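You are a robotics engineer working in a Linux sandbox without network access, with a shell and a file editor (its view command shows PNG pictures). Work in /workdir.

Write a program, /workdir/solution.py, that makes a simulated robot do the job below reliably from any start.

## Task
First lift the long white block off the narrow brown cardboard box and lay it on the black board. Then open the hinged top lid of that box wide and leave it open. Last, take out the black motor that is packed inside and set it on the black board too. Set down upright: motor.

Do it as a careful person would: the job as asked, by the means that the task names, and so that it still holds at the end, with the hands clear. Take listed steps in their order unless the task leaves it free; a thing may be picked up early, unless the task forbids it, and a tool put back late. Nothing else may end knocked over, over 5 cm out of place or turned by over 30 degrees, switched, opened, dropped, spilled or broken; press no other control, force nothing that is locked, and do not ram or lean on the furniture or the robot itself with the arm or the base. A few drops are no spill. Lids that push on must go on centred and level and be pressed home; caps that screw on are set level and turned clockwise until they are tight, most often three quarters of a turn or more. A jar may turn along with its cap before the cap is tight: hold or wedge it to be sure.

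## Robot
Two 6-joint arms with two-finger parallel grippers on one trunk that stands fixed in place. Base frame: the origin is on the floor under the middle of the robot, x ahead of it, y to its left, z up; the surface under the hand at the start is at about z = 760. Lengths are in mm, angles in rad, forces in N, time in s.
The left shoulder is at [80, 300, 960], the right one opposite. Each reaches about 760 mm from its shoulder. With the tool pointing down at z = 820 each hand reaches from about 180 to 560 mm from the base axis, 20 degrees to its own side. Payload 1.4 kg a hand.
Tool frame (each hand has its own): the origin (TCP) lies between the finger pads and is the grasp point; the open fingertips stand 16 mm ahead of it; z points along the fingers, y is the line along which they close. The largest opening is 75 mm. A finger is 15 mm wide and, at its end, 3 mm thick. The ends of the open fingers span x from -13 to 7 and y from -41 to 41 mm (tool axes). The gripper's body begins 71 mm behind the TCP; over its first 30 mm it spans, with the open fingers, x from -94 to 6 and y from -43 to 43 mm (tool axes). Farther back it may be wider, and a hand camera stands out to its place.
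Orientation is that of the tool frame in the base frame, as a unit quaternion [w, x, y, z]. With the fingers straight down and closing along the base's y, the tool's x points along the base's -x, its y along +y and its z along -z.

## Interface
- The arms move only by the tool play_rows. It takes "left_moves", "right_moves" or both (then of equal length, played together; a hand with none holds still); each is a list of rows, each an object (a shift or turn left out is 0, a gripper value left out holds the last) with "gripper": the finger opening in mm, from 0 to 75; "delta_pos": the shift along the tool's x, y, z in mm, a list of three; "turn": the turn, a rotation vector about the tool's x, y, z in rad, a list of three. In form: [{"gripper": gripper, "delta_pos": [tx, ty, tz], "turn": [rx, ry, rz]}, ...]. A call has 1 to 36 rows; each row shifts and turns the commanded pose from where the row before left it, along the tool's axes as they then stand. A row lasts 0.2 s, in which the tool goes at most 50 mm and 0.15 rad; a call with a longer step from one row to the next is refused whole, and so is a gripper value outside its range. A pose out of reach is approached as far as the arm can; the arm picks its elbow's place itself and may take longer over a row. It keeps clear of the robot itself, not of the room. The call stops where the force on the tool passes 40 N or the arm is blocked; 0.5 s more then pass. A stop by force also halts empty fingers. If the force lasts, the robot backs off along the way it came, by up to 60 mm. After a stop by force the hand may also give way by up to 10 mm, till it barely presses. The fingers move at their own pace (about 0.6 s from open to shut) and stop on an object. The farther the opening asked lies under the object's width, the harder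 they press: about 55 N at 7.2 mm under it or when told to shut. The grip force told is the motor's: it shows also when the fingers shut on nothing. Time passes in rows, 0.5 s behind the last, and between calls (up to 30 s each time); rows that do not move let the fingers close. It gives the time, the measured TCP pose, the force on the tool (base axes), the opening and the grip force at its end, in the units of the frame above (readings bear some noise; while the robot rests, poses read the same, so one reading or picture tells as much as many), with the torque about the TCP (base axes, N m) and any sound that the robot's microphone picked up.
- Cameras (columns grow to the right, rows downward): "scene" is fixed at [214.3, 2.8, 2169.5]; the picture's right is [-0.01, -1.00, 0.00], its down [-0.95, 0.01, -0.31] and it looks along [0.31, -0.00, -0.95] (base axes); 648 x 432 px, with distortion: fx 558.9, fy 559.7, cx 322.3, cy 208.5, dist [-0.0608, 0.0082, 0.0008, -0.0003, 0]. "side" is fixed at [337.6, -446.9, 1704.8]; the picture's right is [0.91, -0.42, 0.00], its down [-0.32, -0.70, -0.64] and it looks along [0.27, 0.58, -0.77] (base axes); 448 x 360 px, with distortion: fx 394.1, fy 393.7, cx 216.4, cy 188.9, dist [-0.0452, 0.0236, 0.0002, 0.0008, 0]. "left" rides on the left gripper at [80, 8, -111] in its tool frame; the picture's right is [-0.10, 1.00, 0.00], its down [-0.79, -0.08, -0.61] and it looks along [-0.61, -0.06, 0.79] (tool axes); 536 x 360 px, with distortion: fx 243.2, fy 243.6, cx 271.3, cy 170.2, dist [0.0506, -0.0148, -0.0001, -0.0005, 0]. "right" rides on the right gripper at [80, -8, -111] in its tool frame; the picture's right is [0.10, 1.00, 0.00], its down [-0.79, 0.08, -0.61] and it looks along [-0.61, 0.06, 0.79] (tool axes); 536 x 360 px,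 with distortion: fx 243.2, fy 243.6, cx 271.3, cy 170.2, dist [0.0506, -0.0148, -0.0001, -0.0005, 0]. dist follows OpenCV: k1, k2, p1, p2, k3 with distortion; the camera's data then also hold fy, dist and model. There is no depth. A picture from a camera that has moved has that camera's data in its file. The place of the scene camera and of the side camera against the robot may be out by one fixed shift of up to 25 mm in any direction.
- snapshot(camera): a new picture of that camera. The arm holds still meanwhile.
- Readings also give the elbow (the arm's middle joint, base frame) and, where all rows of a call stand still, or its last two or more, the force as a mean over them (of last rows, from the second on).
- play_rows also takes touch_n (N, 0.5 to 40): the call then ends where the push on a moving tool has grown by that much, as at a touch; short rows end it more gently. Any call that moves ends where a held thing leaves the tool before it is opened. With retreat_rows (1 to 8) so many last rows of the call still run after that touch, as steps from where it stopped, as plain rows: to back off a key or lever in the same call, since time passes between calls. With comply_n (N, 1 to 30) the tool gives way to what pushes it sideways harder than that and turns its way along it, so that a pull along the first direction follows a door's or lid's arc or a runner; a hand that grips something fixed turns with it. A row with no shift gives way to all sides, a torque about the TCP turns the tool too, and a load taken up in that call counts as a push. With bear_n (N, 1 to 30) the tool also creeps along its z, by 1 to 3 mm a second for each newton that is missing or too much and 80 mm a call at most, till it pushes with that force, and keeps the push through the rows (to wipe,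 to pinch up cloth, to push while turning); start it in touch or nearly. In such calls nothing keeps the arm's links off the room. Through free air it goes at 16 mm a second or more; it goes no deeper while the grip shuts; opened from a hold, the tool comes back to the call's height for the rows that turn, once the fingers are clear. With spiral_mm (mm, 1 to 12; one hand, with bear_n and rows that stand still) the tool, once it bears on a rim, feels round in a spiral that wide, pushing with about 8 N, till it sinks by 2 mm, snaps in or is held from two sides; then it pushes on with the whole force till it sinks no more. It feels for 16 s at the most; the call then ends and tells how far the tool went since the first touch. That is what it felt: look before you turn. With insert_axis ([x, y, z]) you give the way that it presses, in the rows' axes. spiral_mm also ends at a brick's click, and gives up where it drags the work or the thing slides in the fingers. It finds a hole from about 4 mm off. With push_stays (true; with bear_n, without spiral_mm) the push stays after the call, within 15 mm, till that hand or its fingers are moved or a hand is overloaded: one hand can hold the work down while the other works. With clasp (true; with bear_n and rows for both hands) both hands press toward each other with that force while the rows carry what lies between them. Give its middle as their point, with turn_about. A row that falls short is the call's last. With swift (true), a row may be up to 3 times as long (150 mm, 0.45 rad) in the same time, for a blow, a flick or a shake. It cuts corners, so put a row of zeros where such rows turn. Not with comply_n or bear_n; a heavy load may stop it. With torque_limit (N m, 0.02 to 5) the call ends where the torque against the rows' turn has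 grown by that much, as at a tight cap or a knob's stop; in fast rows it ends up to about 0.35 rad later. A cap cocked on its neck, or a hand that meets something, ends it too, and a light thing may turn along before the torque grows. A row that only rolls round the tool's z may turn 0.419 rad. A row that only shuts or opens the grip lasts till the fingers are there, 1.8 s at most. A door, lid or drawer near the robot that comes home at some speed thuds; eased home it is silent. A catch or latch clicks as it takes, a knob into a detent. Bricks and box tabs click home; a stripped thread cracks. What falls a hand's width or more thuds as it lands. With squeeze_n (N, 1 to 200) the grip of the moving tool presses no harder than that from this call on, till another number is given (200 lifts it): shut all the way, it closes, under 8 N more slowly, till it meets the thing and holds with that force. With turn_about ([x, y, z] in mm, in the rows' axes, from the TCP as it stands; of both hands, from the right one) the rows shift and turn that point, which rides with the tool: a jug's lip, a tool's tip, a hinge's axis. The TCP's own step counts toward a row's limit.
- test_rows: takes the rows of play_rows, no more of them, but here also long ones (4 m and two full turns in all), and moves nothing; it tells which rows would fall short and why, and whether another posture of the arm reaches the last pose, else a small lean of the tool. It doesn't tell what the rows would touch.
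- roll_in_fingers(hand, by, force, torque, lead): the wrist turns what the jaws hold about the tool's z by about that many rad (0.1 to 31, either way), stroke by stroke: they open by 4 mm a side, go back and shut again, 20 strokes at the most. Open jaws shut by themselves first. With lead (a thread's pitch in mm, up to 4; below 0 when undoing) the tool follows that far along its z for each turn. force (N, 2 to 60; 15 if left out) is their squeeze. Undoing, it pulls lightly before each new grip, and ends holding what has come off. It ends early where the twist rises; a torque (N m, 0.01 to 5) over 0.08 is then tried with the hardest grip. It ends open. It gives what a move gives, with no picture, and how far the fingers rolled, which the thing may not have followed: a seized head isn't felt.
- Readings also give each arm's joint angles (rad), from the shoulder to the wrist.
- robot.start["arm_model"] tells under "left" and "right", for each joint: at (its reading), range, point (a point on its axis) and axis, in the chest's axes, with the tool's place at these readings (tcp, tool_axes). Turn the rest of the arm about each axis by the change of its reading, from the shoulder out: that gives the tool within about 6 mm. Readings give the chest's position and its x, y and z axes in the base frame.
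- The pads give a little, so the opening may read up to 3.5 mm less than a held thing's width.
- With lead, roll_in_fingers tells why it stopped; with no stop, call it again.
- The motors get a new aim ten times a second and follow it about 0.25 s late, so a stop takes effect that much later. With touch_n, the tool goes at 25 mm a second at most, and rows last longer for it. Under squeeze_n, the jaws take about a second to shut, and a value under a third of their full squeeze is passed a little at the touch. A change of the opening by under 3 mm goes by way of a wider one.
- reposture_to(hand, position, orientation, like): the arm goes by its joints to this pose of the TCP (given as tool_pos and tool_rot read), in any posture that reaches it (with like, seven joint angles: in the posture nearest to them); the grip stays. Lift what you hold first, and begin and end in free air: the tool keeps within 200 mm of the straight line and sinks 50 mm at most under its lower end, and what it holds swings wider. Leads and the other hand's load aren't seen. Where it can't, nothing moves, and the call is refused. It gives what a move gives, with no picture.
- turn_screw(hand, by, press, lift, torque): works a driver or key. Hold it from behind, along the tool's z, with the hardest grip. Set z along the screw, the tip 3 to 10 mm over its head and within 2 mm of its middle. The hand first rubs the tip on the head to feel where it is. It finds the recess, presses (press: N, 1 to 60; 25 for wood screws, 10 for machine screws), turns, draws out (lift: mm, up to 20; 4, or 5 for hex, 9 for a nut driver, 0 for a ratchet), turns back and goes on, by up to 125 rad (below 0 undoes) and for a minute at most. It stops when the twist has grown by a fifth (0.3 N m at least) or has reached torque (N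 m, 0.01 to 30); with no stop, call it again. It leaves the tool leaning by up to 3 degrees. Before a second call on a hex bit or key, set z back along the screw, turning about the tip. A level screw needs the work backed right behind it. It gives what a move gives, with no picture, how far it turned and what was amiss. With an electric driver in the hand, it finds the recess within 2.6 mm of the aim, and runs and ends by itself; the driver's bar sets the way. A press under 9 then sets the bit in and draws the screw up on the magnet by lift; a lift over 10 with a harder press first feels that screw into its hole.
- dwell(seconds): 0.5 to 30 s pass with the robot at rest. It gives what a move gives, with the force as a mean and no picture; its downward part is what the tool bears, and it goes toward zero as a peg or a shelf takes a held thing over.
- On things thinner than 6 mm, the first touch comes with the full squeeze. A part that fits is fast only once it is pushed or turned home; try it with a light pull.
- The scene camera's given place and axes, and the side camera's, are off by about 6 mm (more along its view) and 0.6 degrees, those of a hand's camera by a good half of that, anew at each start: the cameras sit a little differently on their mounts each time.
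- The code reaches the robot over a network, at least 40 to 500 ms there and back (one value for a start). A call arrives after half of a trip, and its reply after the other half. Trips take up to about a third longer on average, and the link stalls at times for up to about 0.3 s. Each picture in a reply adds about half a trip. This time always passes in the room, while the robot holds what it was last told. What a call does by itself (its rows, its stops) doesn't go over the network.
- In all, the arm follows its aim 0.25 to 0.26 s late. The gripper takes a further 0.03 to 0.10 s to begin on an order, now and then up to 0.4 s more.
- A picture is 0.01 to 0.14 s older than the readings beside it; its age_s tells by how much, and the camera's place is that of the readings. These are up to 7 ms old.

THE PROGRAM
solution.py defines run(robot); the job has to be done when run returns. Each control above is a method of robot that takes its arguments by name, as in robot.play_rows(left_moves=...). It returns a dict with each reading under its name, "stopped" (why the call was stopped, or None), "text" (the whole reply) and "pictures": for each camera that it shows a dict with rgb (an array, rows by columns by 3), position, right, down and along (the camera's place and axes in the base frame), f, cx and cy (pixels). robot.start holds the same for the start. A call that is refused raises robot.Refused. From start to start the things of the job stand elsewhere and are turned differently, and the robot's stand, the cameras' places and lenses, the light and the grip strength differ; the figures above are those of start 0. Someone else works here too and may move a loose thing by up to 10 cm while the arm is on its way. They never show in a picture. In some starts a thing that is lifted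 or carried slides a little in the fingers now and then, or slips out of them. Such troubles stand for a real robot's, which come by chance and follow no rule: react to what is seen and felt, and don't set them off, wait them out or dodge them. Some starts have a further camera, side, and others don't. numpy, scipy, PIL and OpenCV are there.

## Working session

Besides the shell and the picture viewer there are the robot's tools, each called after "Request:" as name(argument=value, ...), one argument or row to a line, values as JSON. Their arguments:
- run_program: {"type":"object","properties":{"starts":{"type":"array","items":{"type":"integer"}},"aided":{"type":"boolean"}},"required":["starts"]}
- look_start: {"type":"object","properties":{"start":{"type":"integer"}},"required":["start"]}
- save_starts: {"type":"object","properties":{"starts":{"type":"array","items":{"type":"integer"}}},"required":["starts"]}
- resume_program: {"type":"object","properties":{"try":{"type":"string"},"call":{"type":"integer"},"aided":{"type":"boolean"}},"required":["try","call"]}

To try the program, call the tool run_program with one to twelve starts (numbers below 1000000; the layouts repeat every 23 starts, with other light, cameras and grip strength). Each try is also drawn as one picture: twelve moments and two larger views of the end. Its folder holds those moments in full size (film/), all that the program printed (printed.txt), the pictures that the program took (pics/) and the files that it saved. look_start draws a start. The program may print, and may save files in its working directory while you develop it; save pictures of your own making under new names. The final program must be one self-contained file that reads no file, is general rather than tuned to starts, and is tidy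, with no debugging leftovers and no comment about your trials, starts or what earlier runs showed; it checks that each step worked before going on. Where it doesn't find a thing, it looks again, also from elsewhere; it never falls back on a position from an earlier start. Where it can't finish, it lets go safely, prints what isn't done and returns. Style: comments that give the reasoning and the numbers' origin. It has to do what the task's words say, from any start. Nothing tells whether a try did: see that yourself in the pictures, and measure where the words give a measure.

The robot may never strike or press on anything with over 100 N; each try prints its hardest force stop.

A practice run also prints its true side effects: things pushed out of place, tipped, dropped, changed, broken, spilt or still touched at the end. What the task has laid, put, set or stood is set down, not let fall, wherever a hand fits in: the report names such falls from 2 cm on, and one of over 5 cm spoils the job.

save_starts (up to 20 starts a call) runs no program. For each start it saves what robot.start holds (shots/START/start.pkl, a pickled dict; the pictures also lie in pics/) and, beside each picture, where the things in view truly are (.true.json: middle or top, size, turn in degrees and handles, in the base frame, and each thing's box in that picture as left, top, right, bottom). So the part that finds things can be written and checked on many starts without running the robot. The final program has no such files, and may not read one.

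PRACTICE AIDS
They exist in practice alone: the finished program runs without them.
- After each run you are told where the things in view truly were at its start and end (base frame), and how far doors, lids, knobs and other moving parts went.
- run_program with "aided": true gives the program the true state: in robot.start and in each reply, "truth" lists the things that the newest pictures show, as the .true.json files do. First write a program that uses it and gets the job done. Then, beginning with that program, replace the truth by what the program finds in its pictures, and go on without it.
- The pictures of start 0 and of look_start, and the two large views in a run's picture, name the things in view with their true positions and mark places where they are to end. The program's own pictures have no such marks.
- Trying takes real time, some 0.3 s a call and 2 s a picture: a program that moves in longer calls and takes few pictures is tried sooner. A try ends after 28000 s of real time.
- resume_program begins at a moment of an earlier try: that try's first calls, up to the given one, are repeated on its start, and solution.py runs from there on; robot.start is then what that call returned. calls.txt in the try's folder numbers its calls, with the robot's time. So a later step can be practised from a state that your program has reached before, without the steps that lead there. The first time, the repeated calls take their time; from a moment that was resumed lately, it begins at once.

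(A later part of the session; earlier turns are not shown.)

Request:
run_program(
  starts=[52,53,54,55,56,57,58,59,60,61,62,63],
)

```text
start 52: the program ran to its end; ended at 165 s after 143 calls; force stops 0; side effects: none; picture: runs/027_start52/film.png
truly, at the start (base frame, mm): white block middle [603.0, 141.0, 883.0]; black board middle [506.0, -157.0, 769.0], turned 7.0 degrees; cardboard box lid middle [588.0, 160.0, 874.0], turned to -0.0 degrees (shut 0.0, open 150.0); yellow sticky flag middle [498.0, -258.0, 777.0], turned -175.0 degrees; yellow sticky flag middle [524.0, -318.0, 760.0], turned 138.0 degrees; yellow sticky flag middle [506.0, -192.0, 779.0], turned -82.0 degrees; flat usb plug middle [466.0, 456.0, 764.0], turned -5.0 degrees; small screwdriver middle [563.0, -394.0, 767.0], turned -53.0 degrees; usb lead middle [616.0, 304.0, 764.0]; cardboard box middle [591.0, 160.0, 816.0], turned 90.0 degrees; eraser middle [450.0, -520.0, 766.0], turned -110.0 degrees; data plug middle [562.0, 456.0, 764.0], turned 30.0 degrees; driver bit middle [629.0, -398.0, 763.0], turned -88.0 degrees; sticky note pad middle [610.0, -439.0, 769.0], turned -70.0 degrees; yellow pencil middle [664.0, -426.0, 764.0], turned -92.0 degrees; data lead middle [717.0, 243.0, 766.0]
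truly, at the end (base frame, mm): white block middle [473.0, -94.0, 785.0]; black board middle [506.0, -157.0, 769.0], turned 7.0 degrees; cardboard box lid middle [765.0, 160.0, 937.0], turned to 141.9 degrees (shut 0.0, open 150.0); long stepper motor middle [369.0, -91.0, 811.0], turned 91.0 degrees; eraser middle [450.0, -520.0, 766.0], turned -110.0 degrees; flat usb plug middle [466.0, 456.0, 764.0], turned -5.0 degrees; marker pen middle [460.0, -650.0, 769.0], turned -78.0 degrees; cardboard box middle [587.0, 160.0, 816.0], turned 90.0 degrees; data plug middle [562.0, 456.0, 764.0], turned 30.0 degrees; usb lead middle [616.0, 304.0, 764.0]; yellow sticky flag middle [524.0, -318.0, 760.0], turned 138.0 degrees; sticky note pad middle [610.0, -439.0, 769.0], turned -70.0 degrees; small screwdriver middle [563.0, -394.0, 767.0], turned -53.0 degrees; yellow sticky flag middle [498.0, -258.0, 777.0], turned -175.0 degrees; driver bit middle [629.0, -398.0, 763.0], turned -88.0 degrees; sponge middle [470.0, -820.0, 776.0]
truly, parts that move: cardboard box lid turns from 0 (shut) to 150 (open) degrees: -0 at the start, -0 to 141.9 on the way, 141.9 at the end; jog button slides from 0 (shut) to 3 (open) mm: -0 at the start, -0 to -0 on the way, -0 at the end; red stop knob slides from 0 (shut) to 7 (open) mm: 0 at the start, 0 to 0 on the way, 0 at the end; control box power switch turns from -9 (shut) to 9 (open) degrees: 9 at the start, 9 to 9 on the way, 9 at the end; self test button slides from 0 (shut) to 2 (open) mm: -0 at the start, -0 to -0 on the way, -0 at the end; home button slides from 0 (shut) to 2 (open) mm: -0 at the start, -0 to -0 on the way, -0 at the end; clear button slides from 0 (shut) to 2 (open) mm: -0 at the start, -0 to -0 on the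 way, -0 at the end

start 53: the program ran to its end; ended at 165 s after 133 calls; force stops 0; side effects: none; picture: runs/027_start53/film.png
truly, at the start (base frame, mm): white block middle [606.0, 141.0, 883.0]; black board middle [545.0, -146.0, 769.0], turned 91.0 degrees; cardboard box lid middle [588.0, 160.0, 874.0], turned to -0.0 degrees (shut 0.0, open 150.0); yellow sticky flag middle [524.0, -318.0, 760.0], turned 138.0 degrees; flat usb plug middle [466.0, 456.0, 764.0], turned -5.0 degrees; small screwdriver middle [563.0, -394.0, 767.0], turned -53.0 degrees; usb lead middle [616.0, 304.0, 764.0]; cardboard box middle [591.0, 160.0, 816.0], turned 90.0 degrees; eraser middle [450.0, -520.0, 766.0], turned -110.0 degrees; data plug middle [562.0, 456.0, 764.0], turned 30.0 degrees; yellow sticky flag middle [580.0, -151.0, 779.0], turned 1.0 degrees; driver bit middle [629.0, -398.0, 763.0], turned -88.0 degrees; sticky note pad middle [610.0, -439.0, 769.0], turned -70.0 degrees; yellow sticky flag middle [645.0, -165.0, 777.0], turned -92.0 degrees; yellow pencil middle [664.0, -426.0, 764.0], turned -92.0 degrees; data lead middle [717.0, 243.0, 766.0]
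truly, at the end (base frame, mm): white block middle [539.0, -34.0, 785.0]; black board middle [545.0, -146.0, 769.0], turned 91.0 degrees; cardboard box lid middle [767.0, 160.0, 936.0], turned to 142.7 degrees (shut 0.0, open 150.0); long stepper motor middle [443.0, -21.0, 811.0], turned 89.0 degrees; eraser middle [450.0, -520.0, 766.0], turned -110.0 degrees; flat usb plug middle [466.0, 456.0, 764.0], turned -5.0 degrees; marker pen middle [460.0, -650.0, 769.0], turned -78.0 degrees; cardboard box middle [589.0, 161.0, 816.0], turned 90.0 degrees; data plug middle [562.0, 456.0, 764.0], turned 30.0 degrees; usb lead middle [616.0, 304.0, 764.0]; sticky note pad middle [610.0, -439.0, 769.0], turned -70.0 degrees; small screwdriver middle [563.0, -394.0, 767.0], turned -53.0 degrees; driver bit middle [629.0, -398.0, 763.0], turned -88.0 degrees; sponge middle [470.0, -820.0, 776.0]; data lead middle [717.0, 243.0, 766.0]; jog button middle [630.0, 570.0, 803.0], slid to -0.0 (shut 0.0, open 3.0)
truly, parts that move: cardboard box lid turns from 0 (shut) to 150 (open) degrees: -0 at the start, -0 to 142.7 on the way, 142.7 at the end; jog button slides from 0 (shut) to 3 (open) mm: -0 at the start, -0 to -0 on the way, -0 at the end; red stop knob slides from 0 (shut) to 7 (open) mm: 0 at the start, 0 to 0 on the way, 0 at the end; control box power switch turns from -9 (shut) to 9 (open) degrees: 9 at the start, 9 to 9 on the way, 9 at the end; self test button slides from 0 (shut) to 2 (open) mm: -0 at the start, -0 to -0 on the way, -0 at the end; home button slides from 0 (shut) to 2 (open) mm: -0 at the start, -0 to -0 on the way, -0 at the end; clear button slides from 0 (shut) to 2 (open) mm: -0 at the start, -0 to -0 on the way, -0 at the end

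start 54: the program ran to its end; ended at 174 s after 153 calls; force stops 0; side effects: none; picture: runs/027_start54/film.png
truly, at the start (base frame, mm): white block middle [634.0, 151.0, 883.0]; black board middle [532.0, -131.0, 769.0], turned 81.0 degrees; cardboard box lid middle [588.0, 160.0, 874.0], turned to -0.0 degrees (shut 0.0, open 150.0); yellow sticky flag middle [524.0, -318.0, 760.0], turned 138.0 degrees; flat usb plug middle [466.0, 456.0, 764.0], turned -5.0 degrees; small screwdriver middle [563.0, -394.0, 767.0], turned -53.0 degrees; usb lead middle [616.0, 304.0, 764.0]; cardboard box middle [591.0, 160.0, 816.0], turned 90.0 degrees; eraser middle [450.0, -520.0, 766.0], turned -110.0 degrees; data plug middle [562.0, 456.0, 764.0], turned 30.0 degrees; yellow sticky flag middle [564.0, -143.0, 779.0], turned -9.0 degrees; driver bit middle [629.0, -398.0, 763.0], turned -88.0 degrees; sticky note pad middle [610.0, -439.0, 769.0], turned -70.0 degrees; yellow sticky flag middle [627.0, -167.0, 777.0], turned -102.0 degrees; yellow pencil middle [664.0, -426.0, 764.0], turned -92.0 degrees; data lead middle [717.0, 243.0, 766.0]
truly, at the end (base frame, mm): white block middle [566.0, -32.0, 785.0]; black board middle [532.0, -131.0, 769.0], turned 81.0 degrees; cardboard box lid middle [768.0, 159.0, 935.0], turned to 143.2 degrees (shut 0.0, open 150.0); long stepper motor middle [461.0, -144.0, 811.0], turned 84.0 degrees; eraser middle [450.0, -520.0, 766.0], turned -110.0 degrees; flat usb plug middle [466.0, 456.0, 764.0], turned -5.0 degrees; marker pen middle [460.0, -650.0, 769.0], turned -78.0 degrees; cardboard box middle [589.0, 159.0, 816.0], turned 90.0 degrees; data plug middle [562.0, 456.0, 764.0], turned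 30.0 degrees; usb lead middle [616.0, 304.0, 764.0]; yellow sticky flag middle [524.0, -318.0, 760.0], turned 138.0 degrees; small screwdriver middle [563.0, -394.0, 767.0], turned -53.0 degrees; sticky note pad middle [610.0, -439.0, 769.0], turned -70.0 degrees; driver bit middle [629.0, -398.0, 763.0], turned -88.0 degrees; yellow jar lid middle [711.0, -494.0, 844.0], turned -90.0 degrees; sponge middle [470.0, -820.0, 776.0]
truly, parts that move: cardboard box lid turns from 0 (shut) to 150 (open) degrees: -0 at the start, -0 to 143.2 on the way, 143.2 at the end; jog button slides from 0 (shut) to 3 (open) mm: -0 at the start, -0 to -0 on the way, -0 at the end; red stop knob slides from 0 (shut) to 7 (open) mm: 0 at the start, 0 to 0 on the way, 0 at the end; control box power switch turns from -9 (shut) to 9 (open) degrees: 9 at the start, 9 to 9 on the way, 9 at the end; self test button slides from 0 (shut) to 2 (open) mm: -0 at the start, -0 to -0 on the way, -0 at the end; home button slides from 0 (shut) to 2 (open) mm: -0 at the start, -0 to -0 on the way, -0 at the end; clear button slides from 0 (shut) to 2 (open) mm: -0 at the start, -0 to -0 on the way, -0 at the end
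Not done: the motor upright on the board (the motor lies where the hand cannot take it).

start 55: the program ran to its end; ended at 158 s after 126 calls; force stops 0; side effects: none; picture: runs/027_start55/film.png
truly, at the start (base frame, mm): white block middle [568.0, 152.0, 883.0]; black board middle [584.0, -76.0, 768.0], turned -92.0 degrees; cardboard box lid middle [588.0, 160.0, 874.0], turned to -0.0 degrees (shut 0.0, open 150.0); yellow sticky flag middle [524.0, -318.0, 760.0], turned 138.0 degrees; flat usb plug middle [466.0, 456.0, 764.0], turned -5.0 degrees; small screwdriver middle [563.0, -394.0, 767.0], turned -53.0 degrees; usb lead middle [616.0, 304.0, 764.0]; cardboard box middle [591.0, 160.0, 816.0], turned 90.0 degrees; eraser middle [450.0, -520.0, 766.0], turned -110.0 degrees; data plug middle [562.0, 456.0, 764.0], turned 30.0 degrees; driver bit middle [629.0, -398.0, 763.0], turned -88.0 degrees; sticky note pad middle [610.0, -439.0, 769.0], turned -70.0 degrees; yellow sticky flag middle [485.0, -52.0, 777.0], turned 85.0 degrees; yellow sticky flag middle [549.0, -69.0, 779.0], turned 178.0 degrees; yellow pencil middle [664.0, -426.0, 764.0], turned -92.0 degrees; data lead middle [717.0, 243.0, 766.0]
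truly, at the end (base frame, mm): white block middle [551.0, 24.0, 785.0]; black board middle [584.0, -77.0, 768.0], turned -92.0 degrees; cardboard box lid middle [767.0, 160.0, 938.0], turned to 140.9 degrees (shut 0.0, open 150.0); long stepper motor middle [557.0, 65.0, 816.0], turned 90.0 degrees; eraser middle [450.0, -520.0, 766.0], turned -110.0 degrees; flat usb plug middle [466.0, 456.0, 764.0], turned -5.0 degrees; marker pen middle [460.0, -650.0, 769.0], turned -78.0 degrees; cardboard box middle [591.0, 160.0, 816.0], turned 90.0 degrees; data plug middle [562.0, 456.0, 764.0], turned 30.0 degrees; usb lead middle [616.0, 304.0, 764.0]; yellow sticky flag middle [524.0, -318.0, 760.0], turned 138.0 degrees; sticky note pad middle [610.0, -439.0, 769.0], turned -70.0 degrees; small screwdriver middle [563.0, -394.0, 767.0], turned -53.0 degrees; driver bit middle [629.0, -398.0, 763.0], turned -88.0 degrees; sponge middle [470.0, -820.0, 776.0]; yellow jar lid middle [711.0, -494.0, 844.0], turned -90.0 degrees
truly, parts that move: cardboard box lid turns from 0 (shut) to 150 (open) degrees: -0 at the start, -0 to 140.9 on the way, 140.9 at the end; jog button slides from 0 (shut) to 3 (open) mm: -0 at the start, -0 to -0 on the way, -0 at the end; red stop knob slides from 0 (shut) to 7 (open) mm: 0 at the start, 0 to 0 on the way, 0 at the end; control box power switch turns from -9 (shut) to 9 (open) degrees: 9 at the start, 9 to 9 on the way, 9 at the end; self test button slides from 0 (shut) to 2 (open) mm: -0 at the start, -0 to -0 on the way, -0 at the end; home button slides from 0 (shut) to 2 (open) mm: -0 at the start, -0 to -0 on the way, -0 at the end; clear button slides from 0 (shut) to 2 (open) mm: -0 at the start, -0 to -0 on the way, -0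 at the end

start 56: the program ran to its end; ended at 147 s after 137 calls; force stops 0; side effects: none; picture: runs/027_start56/film.png
truly, at the start (base frame, mm): white block middle [635.0, 158.0, 883.0]; black board middle [529.0, -151.0, 769.0], turned 176.0 degrees; cardboard box lid middle [588.0, 160.0, 874.0], turned to -0.0 degrees (shut 0.0, open 150.0); yellow sticky flag middle [524.0, -318.0, 760.0], turned 138.0 degrees; flat usb plug middle [466.0, 456.0, 764.0], turned -5.0 degrees; small screwdriver middle [563.0, -394.0, 767.0], turned -53.0 degrees; usb lead middle [616.0, 304.0, 764.0]; cardboard box middle [591.0, 160.0, 816.0], turned 90.0 degrees; eraser middle [450.0, -520.0, 766.0], turned -110.0 degrees; data plug middle [562.0, 456.0, 764.0], turned 30.0 degrees; yellow sticky flag middle [539.0, -117.0, 779.0], turned 86.0 degrees; driver bit middle [629.0, -398.0, 763.0], turned -88.0 degrees; sticky note pad middle [610.0, -439.0, 769.0], turned -70.0 degrees; yellow pencil middle [664.0, -426.0, 764.0], turned -92.0 degrees; yellow sticky flag middle [557.0, -53.0, 777.0], turned -7.0 degrees; data lead middle [717.0, 243.0, 766.0]
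truly, at the end (base frame, mm): white block middle [454.0, -59.0, 785.0]; black board middle [529.0, -151.0, 769.0], turned 176.0 degrees; cardboard box lid middle [768.0, 161.0, 937.0], turned to 142.0 degrees (shut 0.0, open 150.0); long stepper motor middle [392.0, -118.0, 811.0], turned 90.0 degrees; eraser middle [450.0, -520.0, 766.0], turned -110.0 degrees; flat usb plug middle [466.0, 456.0, 764.0], turned -5.0 degrees; marker pen middle [460.0, -650.0, 769.0], turned -78.0 degrees; cardboard box middle [590.0, 160.0, 816.0], turned 90.0 degrees; data plug middle [562.0, 456.0, 764.0], turned 30.0 degrees; usb lead middle [616.0, 304.0, 764.0]; yellow sticky flag middle [524.0, -318.0, 760.0], turned 138.0 degrees; sticky note pad middle [610.0, -439.0, 769.0], turned -70.0 degrees; small screwdriver middle [563.0, -394.0, 767.0], turned -53.0 degrees; driver bit middle [629.0, -398.0, 763.0], turned -88.0 degrees; sponge middle [470.0, -820.0, 776.0]; yellow jar lid middle [711.0, -494.0, 844.0], turned -90.0 degrees
truly, parts that move: cardboard box lid turns from 0 (shut) to 150 (open) degrees: -0 at the start, -0 to 142 on the way, 142 at the end; jog button slides from 0 (shut) to 3 (open) mm: -0 at the start, -0 to -0 on the way, -0 at the end; red stop knob slides from 0 (shut) to 7 (open) mm: 0 at the start, 0 to 0 on the way, 0 at the end; control box power switch turns from -9 (shut) to 9 (open) degrees: 9 at the start, 9 to 9 on the way, 9 at the end; self test button slides from 0 (shut) to 2 (open) mm: -0 at the start, -0 to -0 on the way, -0 at the end; home button slides from 0 (shut) to 2 (open) mm: -0 at the start, -0 to -0 on the way, -0 at the end; clear button slides from 0 (shut) to 2 (open) mm: -0 at the start, -0 to -0 on the way, -0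 at the end

start 57: the program ran to its end; ended at 174 s after 132 calls; force stops 0; side effects: none; picture: runs/027_start57/film.png
truly, at the start (base frame, mm): white block middle [558.0, 172.0, 883.0]; black board middle [584.0, -76.0, 768.0], turned -92.0 degrees; cardboard box lid middle [588.0, 160.0, 874.0], turned to -0.0 degrees (shut 0.0, open 150.0); yellow sticky flag middle [524.0, -318.0, 760.0], turned 138.0 degrees; flat usb plug middle [466.0, 456.0, 764.0], turned -5.0 degrees; small screwdriver middle [563.0, -394.0, 767.0], turned -53.0 degrees; usb lead middle [616.0, 304.0, 764.0]; cardboard box middle [591.0, 160.0, 816.0], turned 90.0 degrees; data plug middle [562.0, 456.0, 764.0], turned 30.0 degrees; eraser middle [450.0, -520.0, 766.0], turned -110.0 degrees; sticky note pad middle [610.0, -439.0, 769.0], turned -70.0 degrees; yellow sticky flag middle [485.0, -52.0, 777.0], turned 85.0 degrees; yellow sticky flag middle [549.0, -69.0, 779.0], turned 178.0 degrees; yellow pencil middle [664.0, -426.0, 764.0], turned -92.0 degrees; data lead middle [717.0, 243.0, 766.0]; jog button middle [630.0, 570.0, 803.0], slid to -0.0 (shut 0.0, open 3.0)
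truly, at the end (base frame, mm): white block middle [567.0, 36.0, 785.0]; black board middle [584.0, -77.0, 768.0], turned -92.0 degrees; cardboard box lid middle [773.0, 160.0, 925.0], turned to 150.0 degrees (shut 0.0, open 150.0); long stepper motor middle [485.0, 60.0, 810.0], turned 86.0 degrees; eraser middle [450.0, -520.0, 766.0], turned -110.0 degrees; flat usb plug middle [466.0, 456.0, 764.0], turned -5.0 degrees; marker pen middle [460.0, -650.0, 769.0], turned -78.0 degrees; cardboard box middle [587.0, 159.0, 816.0], turned 90.0 degrees; data plug middle [562.0, 456.0, 764.0], turned 30.0 degrees; usb lead middle [616.0, 304.0, 764.0]; yellow sticky flag middle [524.0, -318.0, 760.0], turned 138.0 degrees; sticky note pad middle [610.0, -439.0, 769.0], turned -70.0 degrees; small screwdriver middle [563.0, -394.0, 767.0], turned -53.0 degrees; driver bit middle [629.0, -398.0, 763.0], turned -88.0 degrees; sponge middle [470.0, -820.0, 776.0]; yellow jar lid middle [711.0, -494.0, 844.0], turned -90.0 degrees
truly, parts that move: cardboard box lid turns from 0 (shut) to 150 (open) degrees: -0 at the start, -0 to 150 on the way, 150 at the end; jog button slides from 0 (shut) to 3 (open) mm: -0 at the start, -0 to -0 on the way, -0 at the end; red stop knob slides from 0 (shut) to 7 (open) mm: 0 at the start, 0 to 0 on the way, 0 at the end; control box power switch turns from -9 (shut) to 9 (open) degrees: 9 at the start, 9 to 9 on the way, 9 at the end; self test button slides from 0 (shut) to 2 (open) mm: -0 at the start, -0 to -0 on the way, -0 at the end; home button slides from 0 (shut) to 2 (open) mm: -0 at the start, -0 to -0 on the way, -0 at the end; clear button slides from 0 (shut) to 2 (open) mm: -0 at the start, -0 to -0 on the way, -0 at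 the end

start 58: the program ran to its end; ended at 167 s after 132 calls; force stops 0; side effects: none; picture: runs/027_start58/film.png
truly, at the start (base frame, mm): white block middle [613.0, 160.0, 883.0]; black board middle [487.0, -99.0, 768.0], turned 87.0 degrees; cardboard box lid middle [588.0, 160.0, 874.0], turned to -0.0 degrees (shut 0.0, open 150.0); yellow sticky flag middle [524.0, -318.0, 760.0], turned 138.0 degrees; flat usb plug middle [466.0, 456.0, 764.0], turned -5.0 degrees; small screwdriver middle [563.0, -394.0, 767.0], turned -53.0 degrees; eraser middle [450.0, -520.0, 766.0], turned -110.0 degrees; usb lead middle [616.0, 304.0, 764.0]; cardboard box middle [591.0, 160.0, 816.0], turned 90.0 degrees; yellow sticky flag middle [521.0, -108.0, 779.0], turned -3.0 degrees; data plug middle [562.0, 456.0, 764.0], turned 30.0 degrees; driver bit middle [629.0, -398.0, 763.0], turned -88.0 degrees; sticky note pad middle [610.0, -439.0, 769.0], turned -70.0 degrees; yellow sticky flag middle [585.0, -126.0, 777.0], turned -96.0 degrees; yellow pencil middle [664.0, -426.0, 764.0], turned -92.0 degrees; data lead middle [717.0, 243.0, 766.0]
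truly, at the end (base frame, mm): white block middle [546.0, 18.0, 785.0]; black board middle [487.0, -99.0, 768.0], turned 86.0 degrees; cardboard box lid middle [764.0, 159.0, 939.0], turned to 140.2 degrees (shut 0.0, open 150.0); long stepper motor middle [435.0, 14.0, 810.0], turned 89.0 degrees; eraser middle [450.0, -520.0, 766.0], turned -110.0 degrees; flat usb plug middle [466.0, 456.0, 764.0], turned -5.0 degrees; marker pen middle [460.0, -650.0, 769.0], turned -78.0 degrees; cardboard box middle [588.0, 161.0, 816.0], turned 90.0 degrees; usb lead middle [616.0, 304.0, 764.0]; data plug middle [562.0, 456.0, 764.0], turned 30.0 degrees; yellow sticky flag middle [524.0, -318.0, 760.0], turned 138.0 degrees; sticky note pad middle [610.0, -439.0, 769.0], turned -70.0 degrees; small screwdriver middle [563.0, -394.0, 767.0], turned -53.0 degrees; driver bit middle [629.0, -398.0, 763.0], turned -88.0 degrees; sponge middle [470.0, -820.0, 776.0]; yellow jar lid middle [711.0, -494.0, 844.0], turned -90.0 degrees
truly, parts that move: cardboard box lid turns from 0 (shut) to 150 (open) degrees: -0 at the start, -0 to 140.2 on the way, 140.2 at the end; jog button slides from 0 (shut) to 3 (open) mm: -0 at the start, -0 to -0 on the way, -0 at the end; red stop knob slides from 0 (shut) to 7 (open) mm: 0 at the start, 0 to 0 on the way, 0 at the end; control box power switch turns from -9 (shut) to 9 (open) degrees: 9 at the start, 9 to 9 on the way, 9 at the end; self test button slides from 0 (shut) to 2 (open) mm: -0 at the start, -0 to -0 on the way, -0 at the end; home button slides from 0 (shut) to 2 (open) mm: -0 at the start, -0 to -0 on the way, -0 at the end; clear button slides from 0 (shut) to 2 (open) mm: -0 at the start, -0 to -0 on the way, -0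 at the end

start 59: the program ran to its end; ended at 157 s after 126 calls; force stops 0; side effects: none; picture: runs/027_start59/film.png
truly, at the start (base frame, mm): white block middle [583.0, 214.0, 883.0]; black board middle [542.0, -65.0, 769.0], turned -102.0 degrees; cardboard box lid middle [588.0, 210.0, 874.0], turned to -0.0 degrees (shut 0.0, open 150.0); yellow sticky flag middle [524.0, -268.0, 760.0], turned 138.0 degrees; eraser middle [450.0, -470.0, 766.0], turned -110.0 degrees; small screwdriver middle [563.0, -344.0, 767.0], turned -53.0 degrees; cardboard box middle [591.0, 210.0, 816.0], turned 90.0 degrees; flat usb plug middle [466.0, 506.0, 764.0], turned -5.0 degrees; usb lead middle [616.0, 354.0, 764.0]; sticky note pad middle [610.0, -389.0, 769.0], turned -70.0 degrees; driver bit middle [629.0, -348.0, 763.0], turned -88.0 degrees; data plug middle [562.0, 506.0, 764.0], turned 30.0 degrees; yellow sticky flag middle [511.0, -52.0, 779.0], turned 168.0 degrees; yellow pencil middle [664.0, -376.0, 764.0], turned -92.0 degrees; yellow sticky flag middle [449.0, -23.0, 777.0], turned 75.0 degrees; marker pen middle [460.0, -600.0, 769.0], turned -78.0 degrees
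truly, at the end (base frame, mm): white block middle [560.0, 35.0, 785.0]; black board middle [542.0, -65.0, 769.0], turned -102.0 degrees; cardboard box lid middle [766.0, 209.0, 939.0], turned to 140.2 degrees (shut 0.0, open 150.0); long stepper motor middle [476.0, 69.0, 811.0], turned 70.0 degrees; eraser middle [450.0, -470.0, 766.0], turned -110.0 degrees; marker pen middle [460.0, -600.0, 769.0], turned -78.0 degrees; cardboard box middle [590.0, 210.0, 816.0], turned 90.0 degrees; flat usb plug middle [466.0, 506.0, 764.0], turned -5.0 degrees; usb lead middle [616.0, 354.0, 764.0]; data plug middle [562.0, 506.0, 764.0], turned 30.0 degrees; sponge middle [470.0, -770.0, 776.0]; sticky note pad middle [610.0, -389.0, 769.0], turned -70.0 degrees; yellow sticky flag middle [449.0, -23.0, 777.0], turned 75.0 degrees; small screwdriver middle [563.0, -344.0, 767.0], turned -53.0 degrees; yellow sticky flag middle [524.0, -268.0, 760.0], turned 138.0 degrees; aa battery middle [650.0, -598.0, 767.0], turned 0.0 degrees
truly, parts that move: cardboard box lid turns from 0 (shut) to 150 (open) degrees: -0 at the start, -0 to 140.2 on the way, 140.2 at the end; jog button slides from 0 (shut) to 3 (open) mm: -0 at the start, -0 to -0 on the way, -0 at the end; self test button slides from 0 (shut) to 2 (open) mm: -0 at the start, -0 to -0 on the way, -0 at the end; home button slides from 0 (shut) to 2 (open) mm: -0 at the start, -0 to -0 on the way, -0 at the end; control box power switch turns from -9 (shut) to 9 (open) degrees: 9 at the start, 9 to 9 on the way, 9 at the end; clear button slides from 0 (shut) to 2 (open) mm: -0 at the start, -0 to -0 on the way, -0 at the end

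start 60: the program ran to its end; ended at 199 s after 166 calls; force stops 0; side effects: none; picture: runs/027_start60/film.png
truly, at the start (base frame, mm): white block middle [590.0, 160.0, 883.0]; black board middle [453.0, -123.0, 768.0], turned 177.0 degrees; cardboard box lid middle [588.0, 160.0, 874.0], turned to -0.0 degrees (shut 0.0, open 150.0); yellow sticky flag middle [524.0, -318.0, 760.0], turned 138.0 degrees; flat usb plug middle [466.0, 456.0, 764.0], turned -5.0 degrees; small screwdriver middle [563.0, -394.0, 767.0], turned -53.0 degrees; yellow sticky flag middle [462.0, -89.0, 779.0], turned 88.0 degrees; usb lead middle [616.0, 304.0, 764.0]; cardboard box middle [591.0, 160.0, 816.0], turned 90.0 degrees; eraser middle [450.0, -520.0, 766.0], turned -110.0 degrees; data plug middle [562.0, 456.0, 764.0], turned 30.0 degrees; driver bit middle [629.0, -398.0, 763.0], turned -88.0 degrees; sticky note pad middle [610.0, -439.0, 769.0], turned -70.0 degrees; yellow sticky flag middle [479.0, -24.0, 777.0], turned -5.0 degrees; yellow pencil middle [664.0, -426.0, 764.0], turned -92.0 degrees; data lead middle [717.0, 243.0, 766.0]
truly, at the end (base frame, mm): white block middle [370.0, -40.0, 785.0]; black board middle [453.0, -123.0, 768.0], turned 177.0 degrees; cardboard box lid middle [769.0, 159.0, 936.0], turned to 142.6 degrees (shut 0.0, open 150.0); long stepper motor middle [396.0, -111.0, 810.0], turned 83.0 degrees; eraser middle [450.0, -520.0, 766.0], turned -110.0 degrees; flat usb plug middle [466.0, 456.0, 764.0], turned -5.0 degrees; marker pen middle [460.0, -650.0, 769.0], turned -78.0 degrees; cardboard box middle [591.0, 160.0, 816.0], turned 90.0 degrees; data plug middle [562.0, 456.0, 764.0], turned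 30.0 degrees; usb lead middle [616.0, 304.0, 764.0]; yellow sticky flag middle [524.0, -318.0, 760.0], turned 138.0 degrees; small screwdriver middle [563.0, -394.0, 767.0], turned -53.0 degrees; sticky note pad middle [610.0, -439.0, 769.0], turned -70.0 degrees; yellow sticky flag middle [479.0, -24.0, 777.0], turned -5.0 degrees; driver bit middle [629.0, -398.0, 763.0], turned -88.0 degrees; yellow jar lid middle [711.0, -494.0, 844.0], turned -90.0 degrees
truly, parts that move: cardboard box lid turns from 0 (shut) to 150 (open) degrees: -0 at the start, -0 to 142.6 on the way, 142.6 at the end; jog button slides from 0 (shut) to 3 (open) mm: -0 at the start, -0 to -0 on the way, -0 at the end; red stop knob slides from 0 (shut) to 7 (open) mm: 0 at the start, 0 to 0 on the way, 0 at the end; self test button slides from 0 (shut) to 2 (open) mm: -0 at the start, -0 to -0 on the way, -0 at the end; home button slides from 0 (shut) to 2 (open) mm: -0 at the start, -0 to -0 on the way, -0 at the end; control box power switch turns from -9 (shut) to 9 (open) degrees: 9 at the start, 9 to 9 on the way, 9 at the end; clear button slides from 0 (shut) to 2 (open) mm: -0 at the start, -0 to -0 on the way, -0 at the end

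start 61: the program ran to its end; ended at 189 s after 137 calls; force stops 0; side effects: none; picture: runs/027_start61/film.png
truly, at the start (base frame, mm): white block middle [574.0, 157.0, 883.0]; black board middle [491.0, -84.0, 768.0], turned -169.0 degrees; cardboard box lid middle [588.0, 160.0, 874.0], turned to -0.0 degrees (shut 0.0, open 150.0); yellow sticky flag middle [524.0, -318.0, 760.0], turned 138.0 degrees; flat usb plug middle [466.0, 456.0, 764.0], turned -5.0 degrees; small screwdriver middle [563.0, -394.0, 767.0], turned -53.0 degrees; usb lead middle [616.0, 304.0, 764.0]; cardboard box middle [591.0, 160.0, 816.0], turned 90.0 degrees; data plug middle [562.0, 456.0, 764.0], turned 30.0 degrees; eraser middle [450.0, -520.0, 766.0], turned -110.0 degrees; driver bit middle [629.0, -398.0, 763.0], turned -88.0 degrees; sticky note pad middle [610.0, -439.0, 769.0], turned -70.0 degrees; yellow sticky flag middle [489.0, -48.0, 779.0], turned 101.0 degrees; yellow pencil middle [664.0, -426.0, 764.0], turned -92.0 degrees; yellow sticky flag middle [493.0, 18.0, 777.0], turned 8.0 degrees; data lead middle [717.0, 243.0, 766.0]
truly, at the end (base frame, mm): white block middle [431.0, -118.0, 785.0]; black board middle [491.0, -84.0, 768.0], turned -169.0 degrees; cardboard box lid middle [768.0, 160.0, 936.0], turned to 142.5 degrees (shut 0.0, open 150.0); long stepper motor middle [390.0, -31.0, 810.0], turned 90.0 degrees; eraser middle [450.0, -520.0, 766.0], turned -110.0 degrees; flat usb plug middle [466.0, 456.0, 764.0], turned -5.0 degrees; marker pen middle [460.0, -650.0, 769.0], turned -78.0 degrees; cardboard box middle [589.0, 160.0, 816.0], turned 90.0 degrees; data plug middle [562.0, 456.0, 764.0], turned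 30.0 degrees; usb lead middle [616.0, 304.0, 764.0]; yellow sticky flag middle [524.0, -318.0, 760.0], turned 138.0 degrees; yellow sticky flag middle [493.0, 18.0, 777.0], turned 8.0 degrees; small screwdriver middle [563.0, -394.0, 767.0], turned -53.0 degrees; sticky note pad middle [610.0, -439.0, 769.0], turned -70.0 degrees; driver bit middle [629.0, -398.0, 763.0], turned -88.0 degrees; yellow jar lid middle [711.0, -494.0, 844.0], turned -90.0 degrees
truly, parts that move: cardboard box lid turns from 0 (shut) to 150 (open) degrees: -0 at the start, -0 to 142.5 on the way, 142.5 at the end; jog button slides from 0 (shut) to 3 (open) mm: -0 at the start, -0 to -0 on the way, -0 at the end; red stop knob slides from 0 (shut) to 7 (open) mm: 0 at the start, 0 to 0 on the way, 0 at the end; self test button slides from 0 (shut) to 2 (open) mm: -0 at the start, -0 to -0 on the way, -0 at the end; control box power switch turns from -9 (shut) to 9 (open) degrees: 9 at the start, 9 to 9 on the way, 9 at the end; home button slides from 0 (shut) to 2 (open) mm: -0 at the start, -0 to -0 on the way, -0 at the end; clear button slides from 0 (shut) to 2 (open) mm: -0 at the start, -0 to -0 on the way, -0 at the end

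start 62: the program ran to its end; ended at 164 s after 136 calls; force stops 0; side effects: none; picture: runs/027_start62/film.png
truly, at the start (base frame, mm): white block middle [633.0, 207.0, 883.0]; black board middle [482.0, -68.0, 769.0], turned 105.0 degrees; cardboard box lid middle [588.0, 210.0, 874.0], turned to -0.0 degrees (shut 0.0, open 150.0); yellow sticky flag middle [524.0, -268.0, 760.0], turned 138.0 degrees; eraser middle [450.0, -470.0, 766.0], turned -110.0 degrees; small screwdriver middle [563.0, -344.0, 767.0], turned -53.0 degrees; cardboard box middle [591.0, 210.0, 816.0], turned 90.0 degrees; flat usb plug middle [466.0, 506.0, 764.0], turned -5.0 degrees; usb lead middle [616.0, 354.0, 764.0]; sticky note pad middle [610.0, -389.0, 769.0], turned -70.0 degrees; driver bit middle [629.0, -348.0, 763.0], turned -88.0 degrees; data plug middle [562.0, 506.0, 764.0], turned 30.0 degrees; yellow sticky flag middle [517.0, -64.0, 779.0], turned 15.0 degrees; yellow pencil middle [664.0, -376.0, 764.0], turned -92.0 degrees; yellow sticky flag middle [584.0, -63.0, 777.0], turned -78.0 degrees; marker pen middle [460.0, -600.0, 769.0], turned -78.0 degrees
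truly, at the end (base frame, mm): white block middle [514.0, 49.0, 785.0]; black board middle [482.0, -68.0, 769.0], turned 105.0 degrees; cardboard box lid middle [764.0, 211.0, 937.0], turned to 141.6 degrees (shut 0.0, open 150.0); long stepper motor middle [399.0, 16.0, 811.0], turned 94.0 degrees; eraser middle [450.0, -470.0, 766.0], turned -110.0 degrees; marker pen middle [460.0, -600.0, 769.0], turned -78.0 degrees; cardboard box middle [586.0, 212.0, 816.0], turned 90.0 degrees; flat usb plug middle [466.0, 506.0, 764.0], turned -5.0 degrees; usb lead middle [616.0, 354.0, 764.0]; data plug middle [562.0, 506.0, 764.0], turned 30.0 degrees; sponge middle [470.0, -770.0, 776.0]; sticky note pad middle [610.0, -389.0, 769.0], turned -70.0 degrees; small screwdriver middle [563.0, -344.0, 767.0], turned -53.0 degrees; yellow sticky flag middle [524.0, -268.0, 760.0], turned 138.0 degrees; aa battery middle [650.0, -598.0, 767.0], turned 0.0 degrees; aa battery middle [646.0, -632.0, 767.0], turned 5.0 degrees
truly, parts that move: cardboard box lid turns from 0 (shut) to 150 (open) degrees: -0 at the start, -0 to 141.6 on the way, 141.6 at the end; jog button slides from 0 (shut) to 3 (open) mm: -0 at the start, -0 to -0 on the way, -0 at the end; self test button slides from 0 (shut) to 2 (open) mm: -0 at the start, -0 to -0 on the way, -0 at the end; home button slides from 0 (shut) to 2 (open) mm: -0 at the start, -0 to -0 on the way, -0 at the end; clear button slides from 0 (shut) to 2 (open) mm: -0 at the start, -0 to -0 on the way, -0 at the end; control box power switch turns from -9 (shut) to 9 (open) degrees: 9 at the start, 9 to 9 on the way, 9 at the end

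start 63: the program ran to its end; ended at 186 s after 138 calls; force stops 0; side effects: none; picture: runs/027_start63/film.png
truly, at the start (base frame, mm): white block middle [623.0, 152.0, 883.0]; black board middle [584.0, -76.0, 768.0], turned -92.0 degrees; cardboard box lid middle [588.0, 160.0, 874.0], turned to -0.0 degrees (shut 0.0, open 150.0); yellow sticky flag middle [524.0, -318.0, 760.0], turned 138.0 degrees; flat usb plug middle [466.0, 456.0, 764.0], turned -5.0 degrees; small screwdriver middle [563.0, -394.0, 767.0], turned -53.0 degrees; eraser middle [450.0, -520.0, 766.0], turned -110.0 degrees; usb lead middle [616.0, 304.0, 764.0]; cardboard box middle [591.0, 160.0, 816.0], turned 90.0 degrees; data plug middle [562.0, 456.0, 764.0], turned 30.0 degrees; driver bit middle [629.0, -398.0, 763.0], turned -88.0 degrees; sticky note pad middle [610.0, -439.0, 769.0], turned -70.0 degrees; yellow sticky flag middle [485.0, -52.0, 777.0], turned 85.0 degrees; yellow sticky flag middle [549.0, -69.0, 779.0], turned 178.0 degrees; yellow pencil middle [664.0, -426.0, 764.0], turned -92.0 degrees; data lead middle [717.0, 243.0, 766.0]
truly, at the end (base frame, mm): white block middle [590.0, 37.0, 785.0]; black board middle [584.0, -76.0, 768.0], turned -92.0 degrees; cardboard box lid middle [767.0, 160.0, 938.0], turned to 141.3 degrees (shut 0.0, open 150.0); long stepper motor middle [491.0, 39.0, 810.0], turned 89.0 degrees; eraser middle [450.0, -520.0, 766.0], turned -110.0 degrees; flat usb plug middle [466.0, 456.0, 764.0], turned -5.0 degrees; marker pen middle [460.0, -650.0, 769.0], turned -78.0 degrees; cardboard box middle [590.0, 161.0, 816.0], turned 90.0 degrees; usb lead middle [616.0, 304.0, 764.0]; data plug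 middle [562.0, 456.0, 764.0], turned 30.0 degrees; yellow sticky flag middle [524.0, -318.0, 760.0], turned 138.0 degrees; sticky note pad middle [610.0, -439.0, 769.0], turned -70.0 degrees; small screwdriver middle [563.0, -394.0, 767.0], turned -53.0 degrees; driver bit middle [629.0, -398.0, 763.0], turned -88.0 degrees; yellow jar lid middle [711.0, -494.0, 844.0], turned -90.0 degrees; yellow pencil middle [664.0, -426.0, 764.0], turned -92.0 degrees
truly, parts that move: cardboard box lid turns from 0 (shut) to 150 (open) degrees: -0 at the start, -0 to 141.3 on the way, 141.3 at the end; jog button slides from 0 (shut) to 3 (open) mm: -0 at the start, -0 to -0 on the way, -0 at the end; red stop knob slides from 0 (shut) to 7 (open) mm: 0 at the start, 0 to 0 on the way, 0 at the end; self test button slides from 0 (shut) to 2 (open) mm: -0 at the start, -0 to -0 on the way, -0 at the end; control box power switch turns from -9 (shut) to 9 (open) degrees: 9 at the start, 9 to 9 on the way, 9 at the end; home button slides from 0 (shut) to 2 (open) mm: -0 at the start, -0 to -0 on the way, -0 at the end; clear button slides from 0 (shut) to 2 (open) mm: -0 at the start, -0 to -0 on the way, -0 at the end
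```

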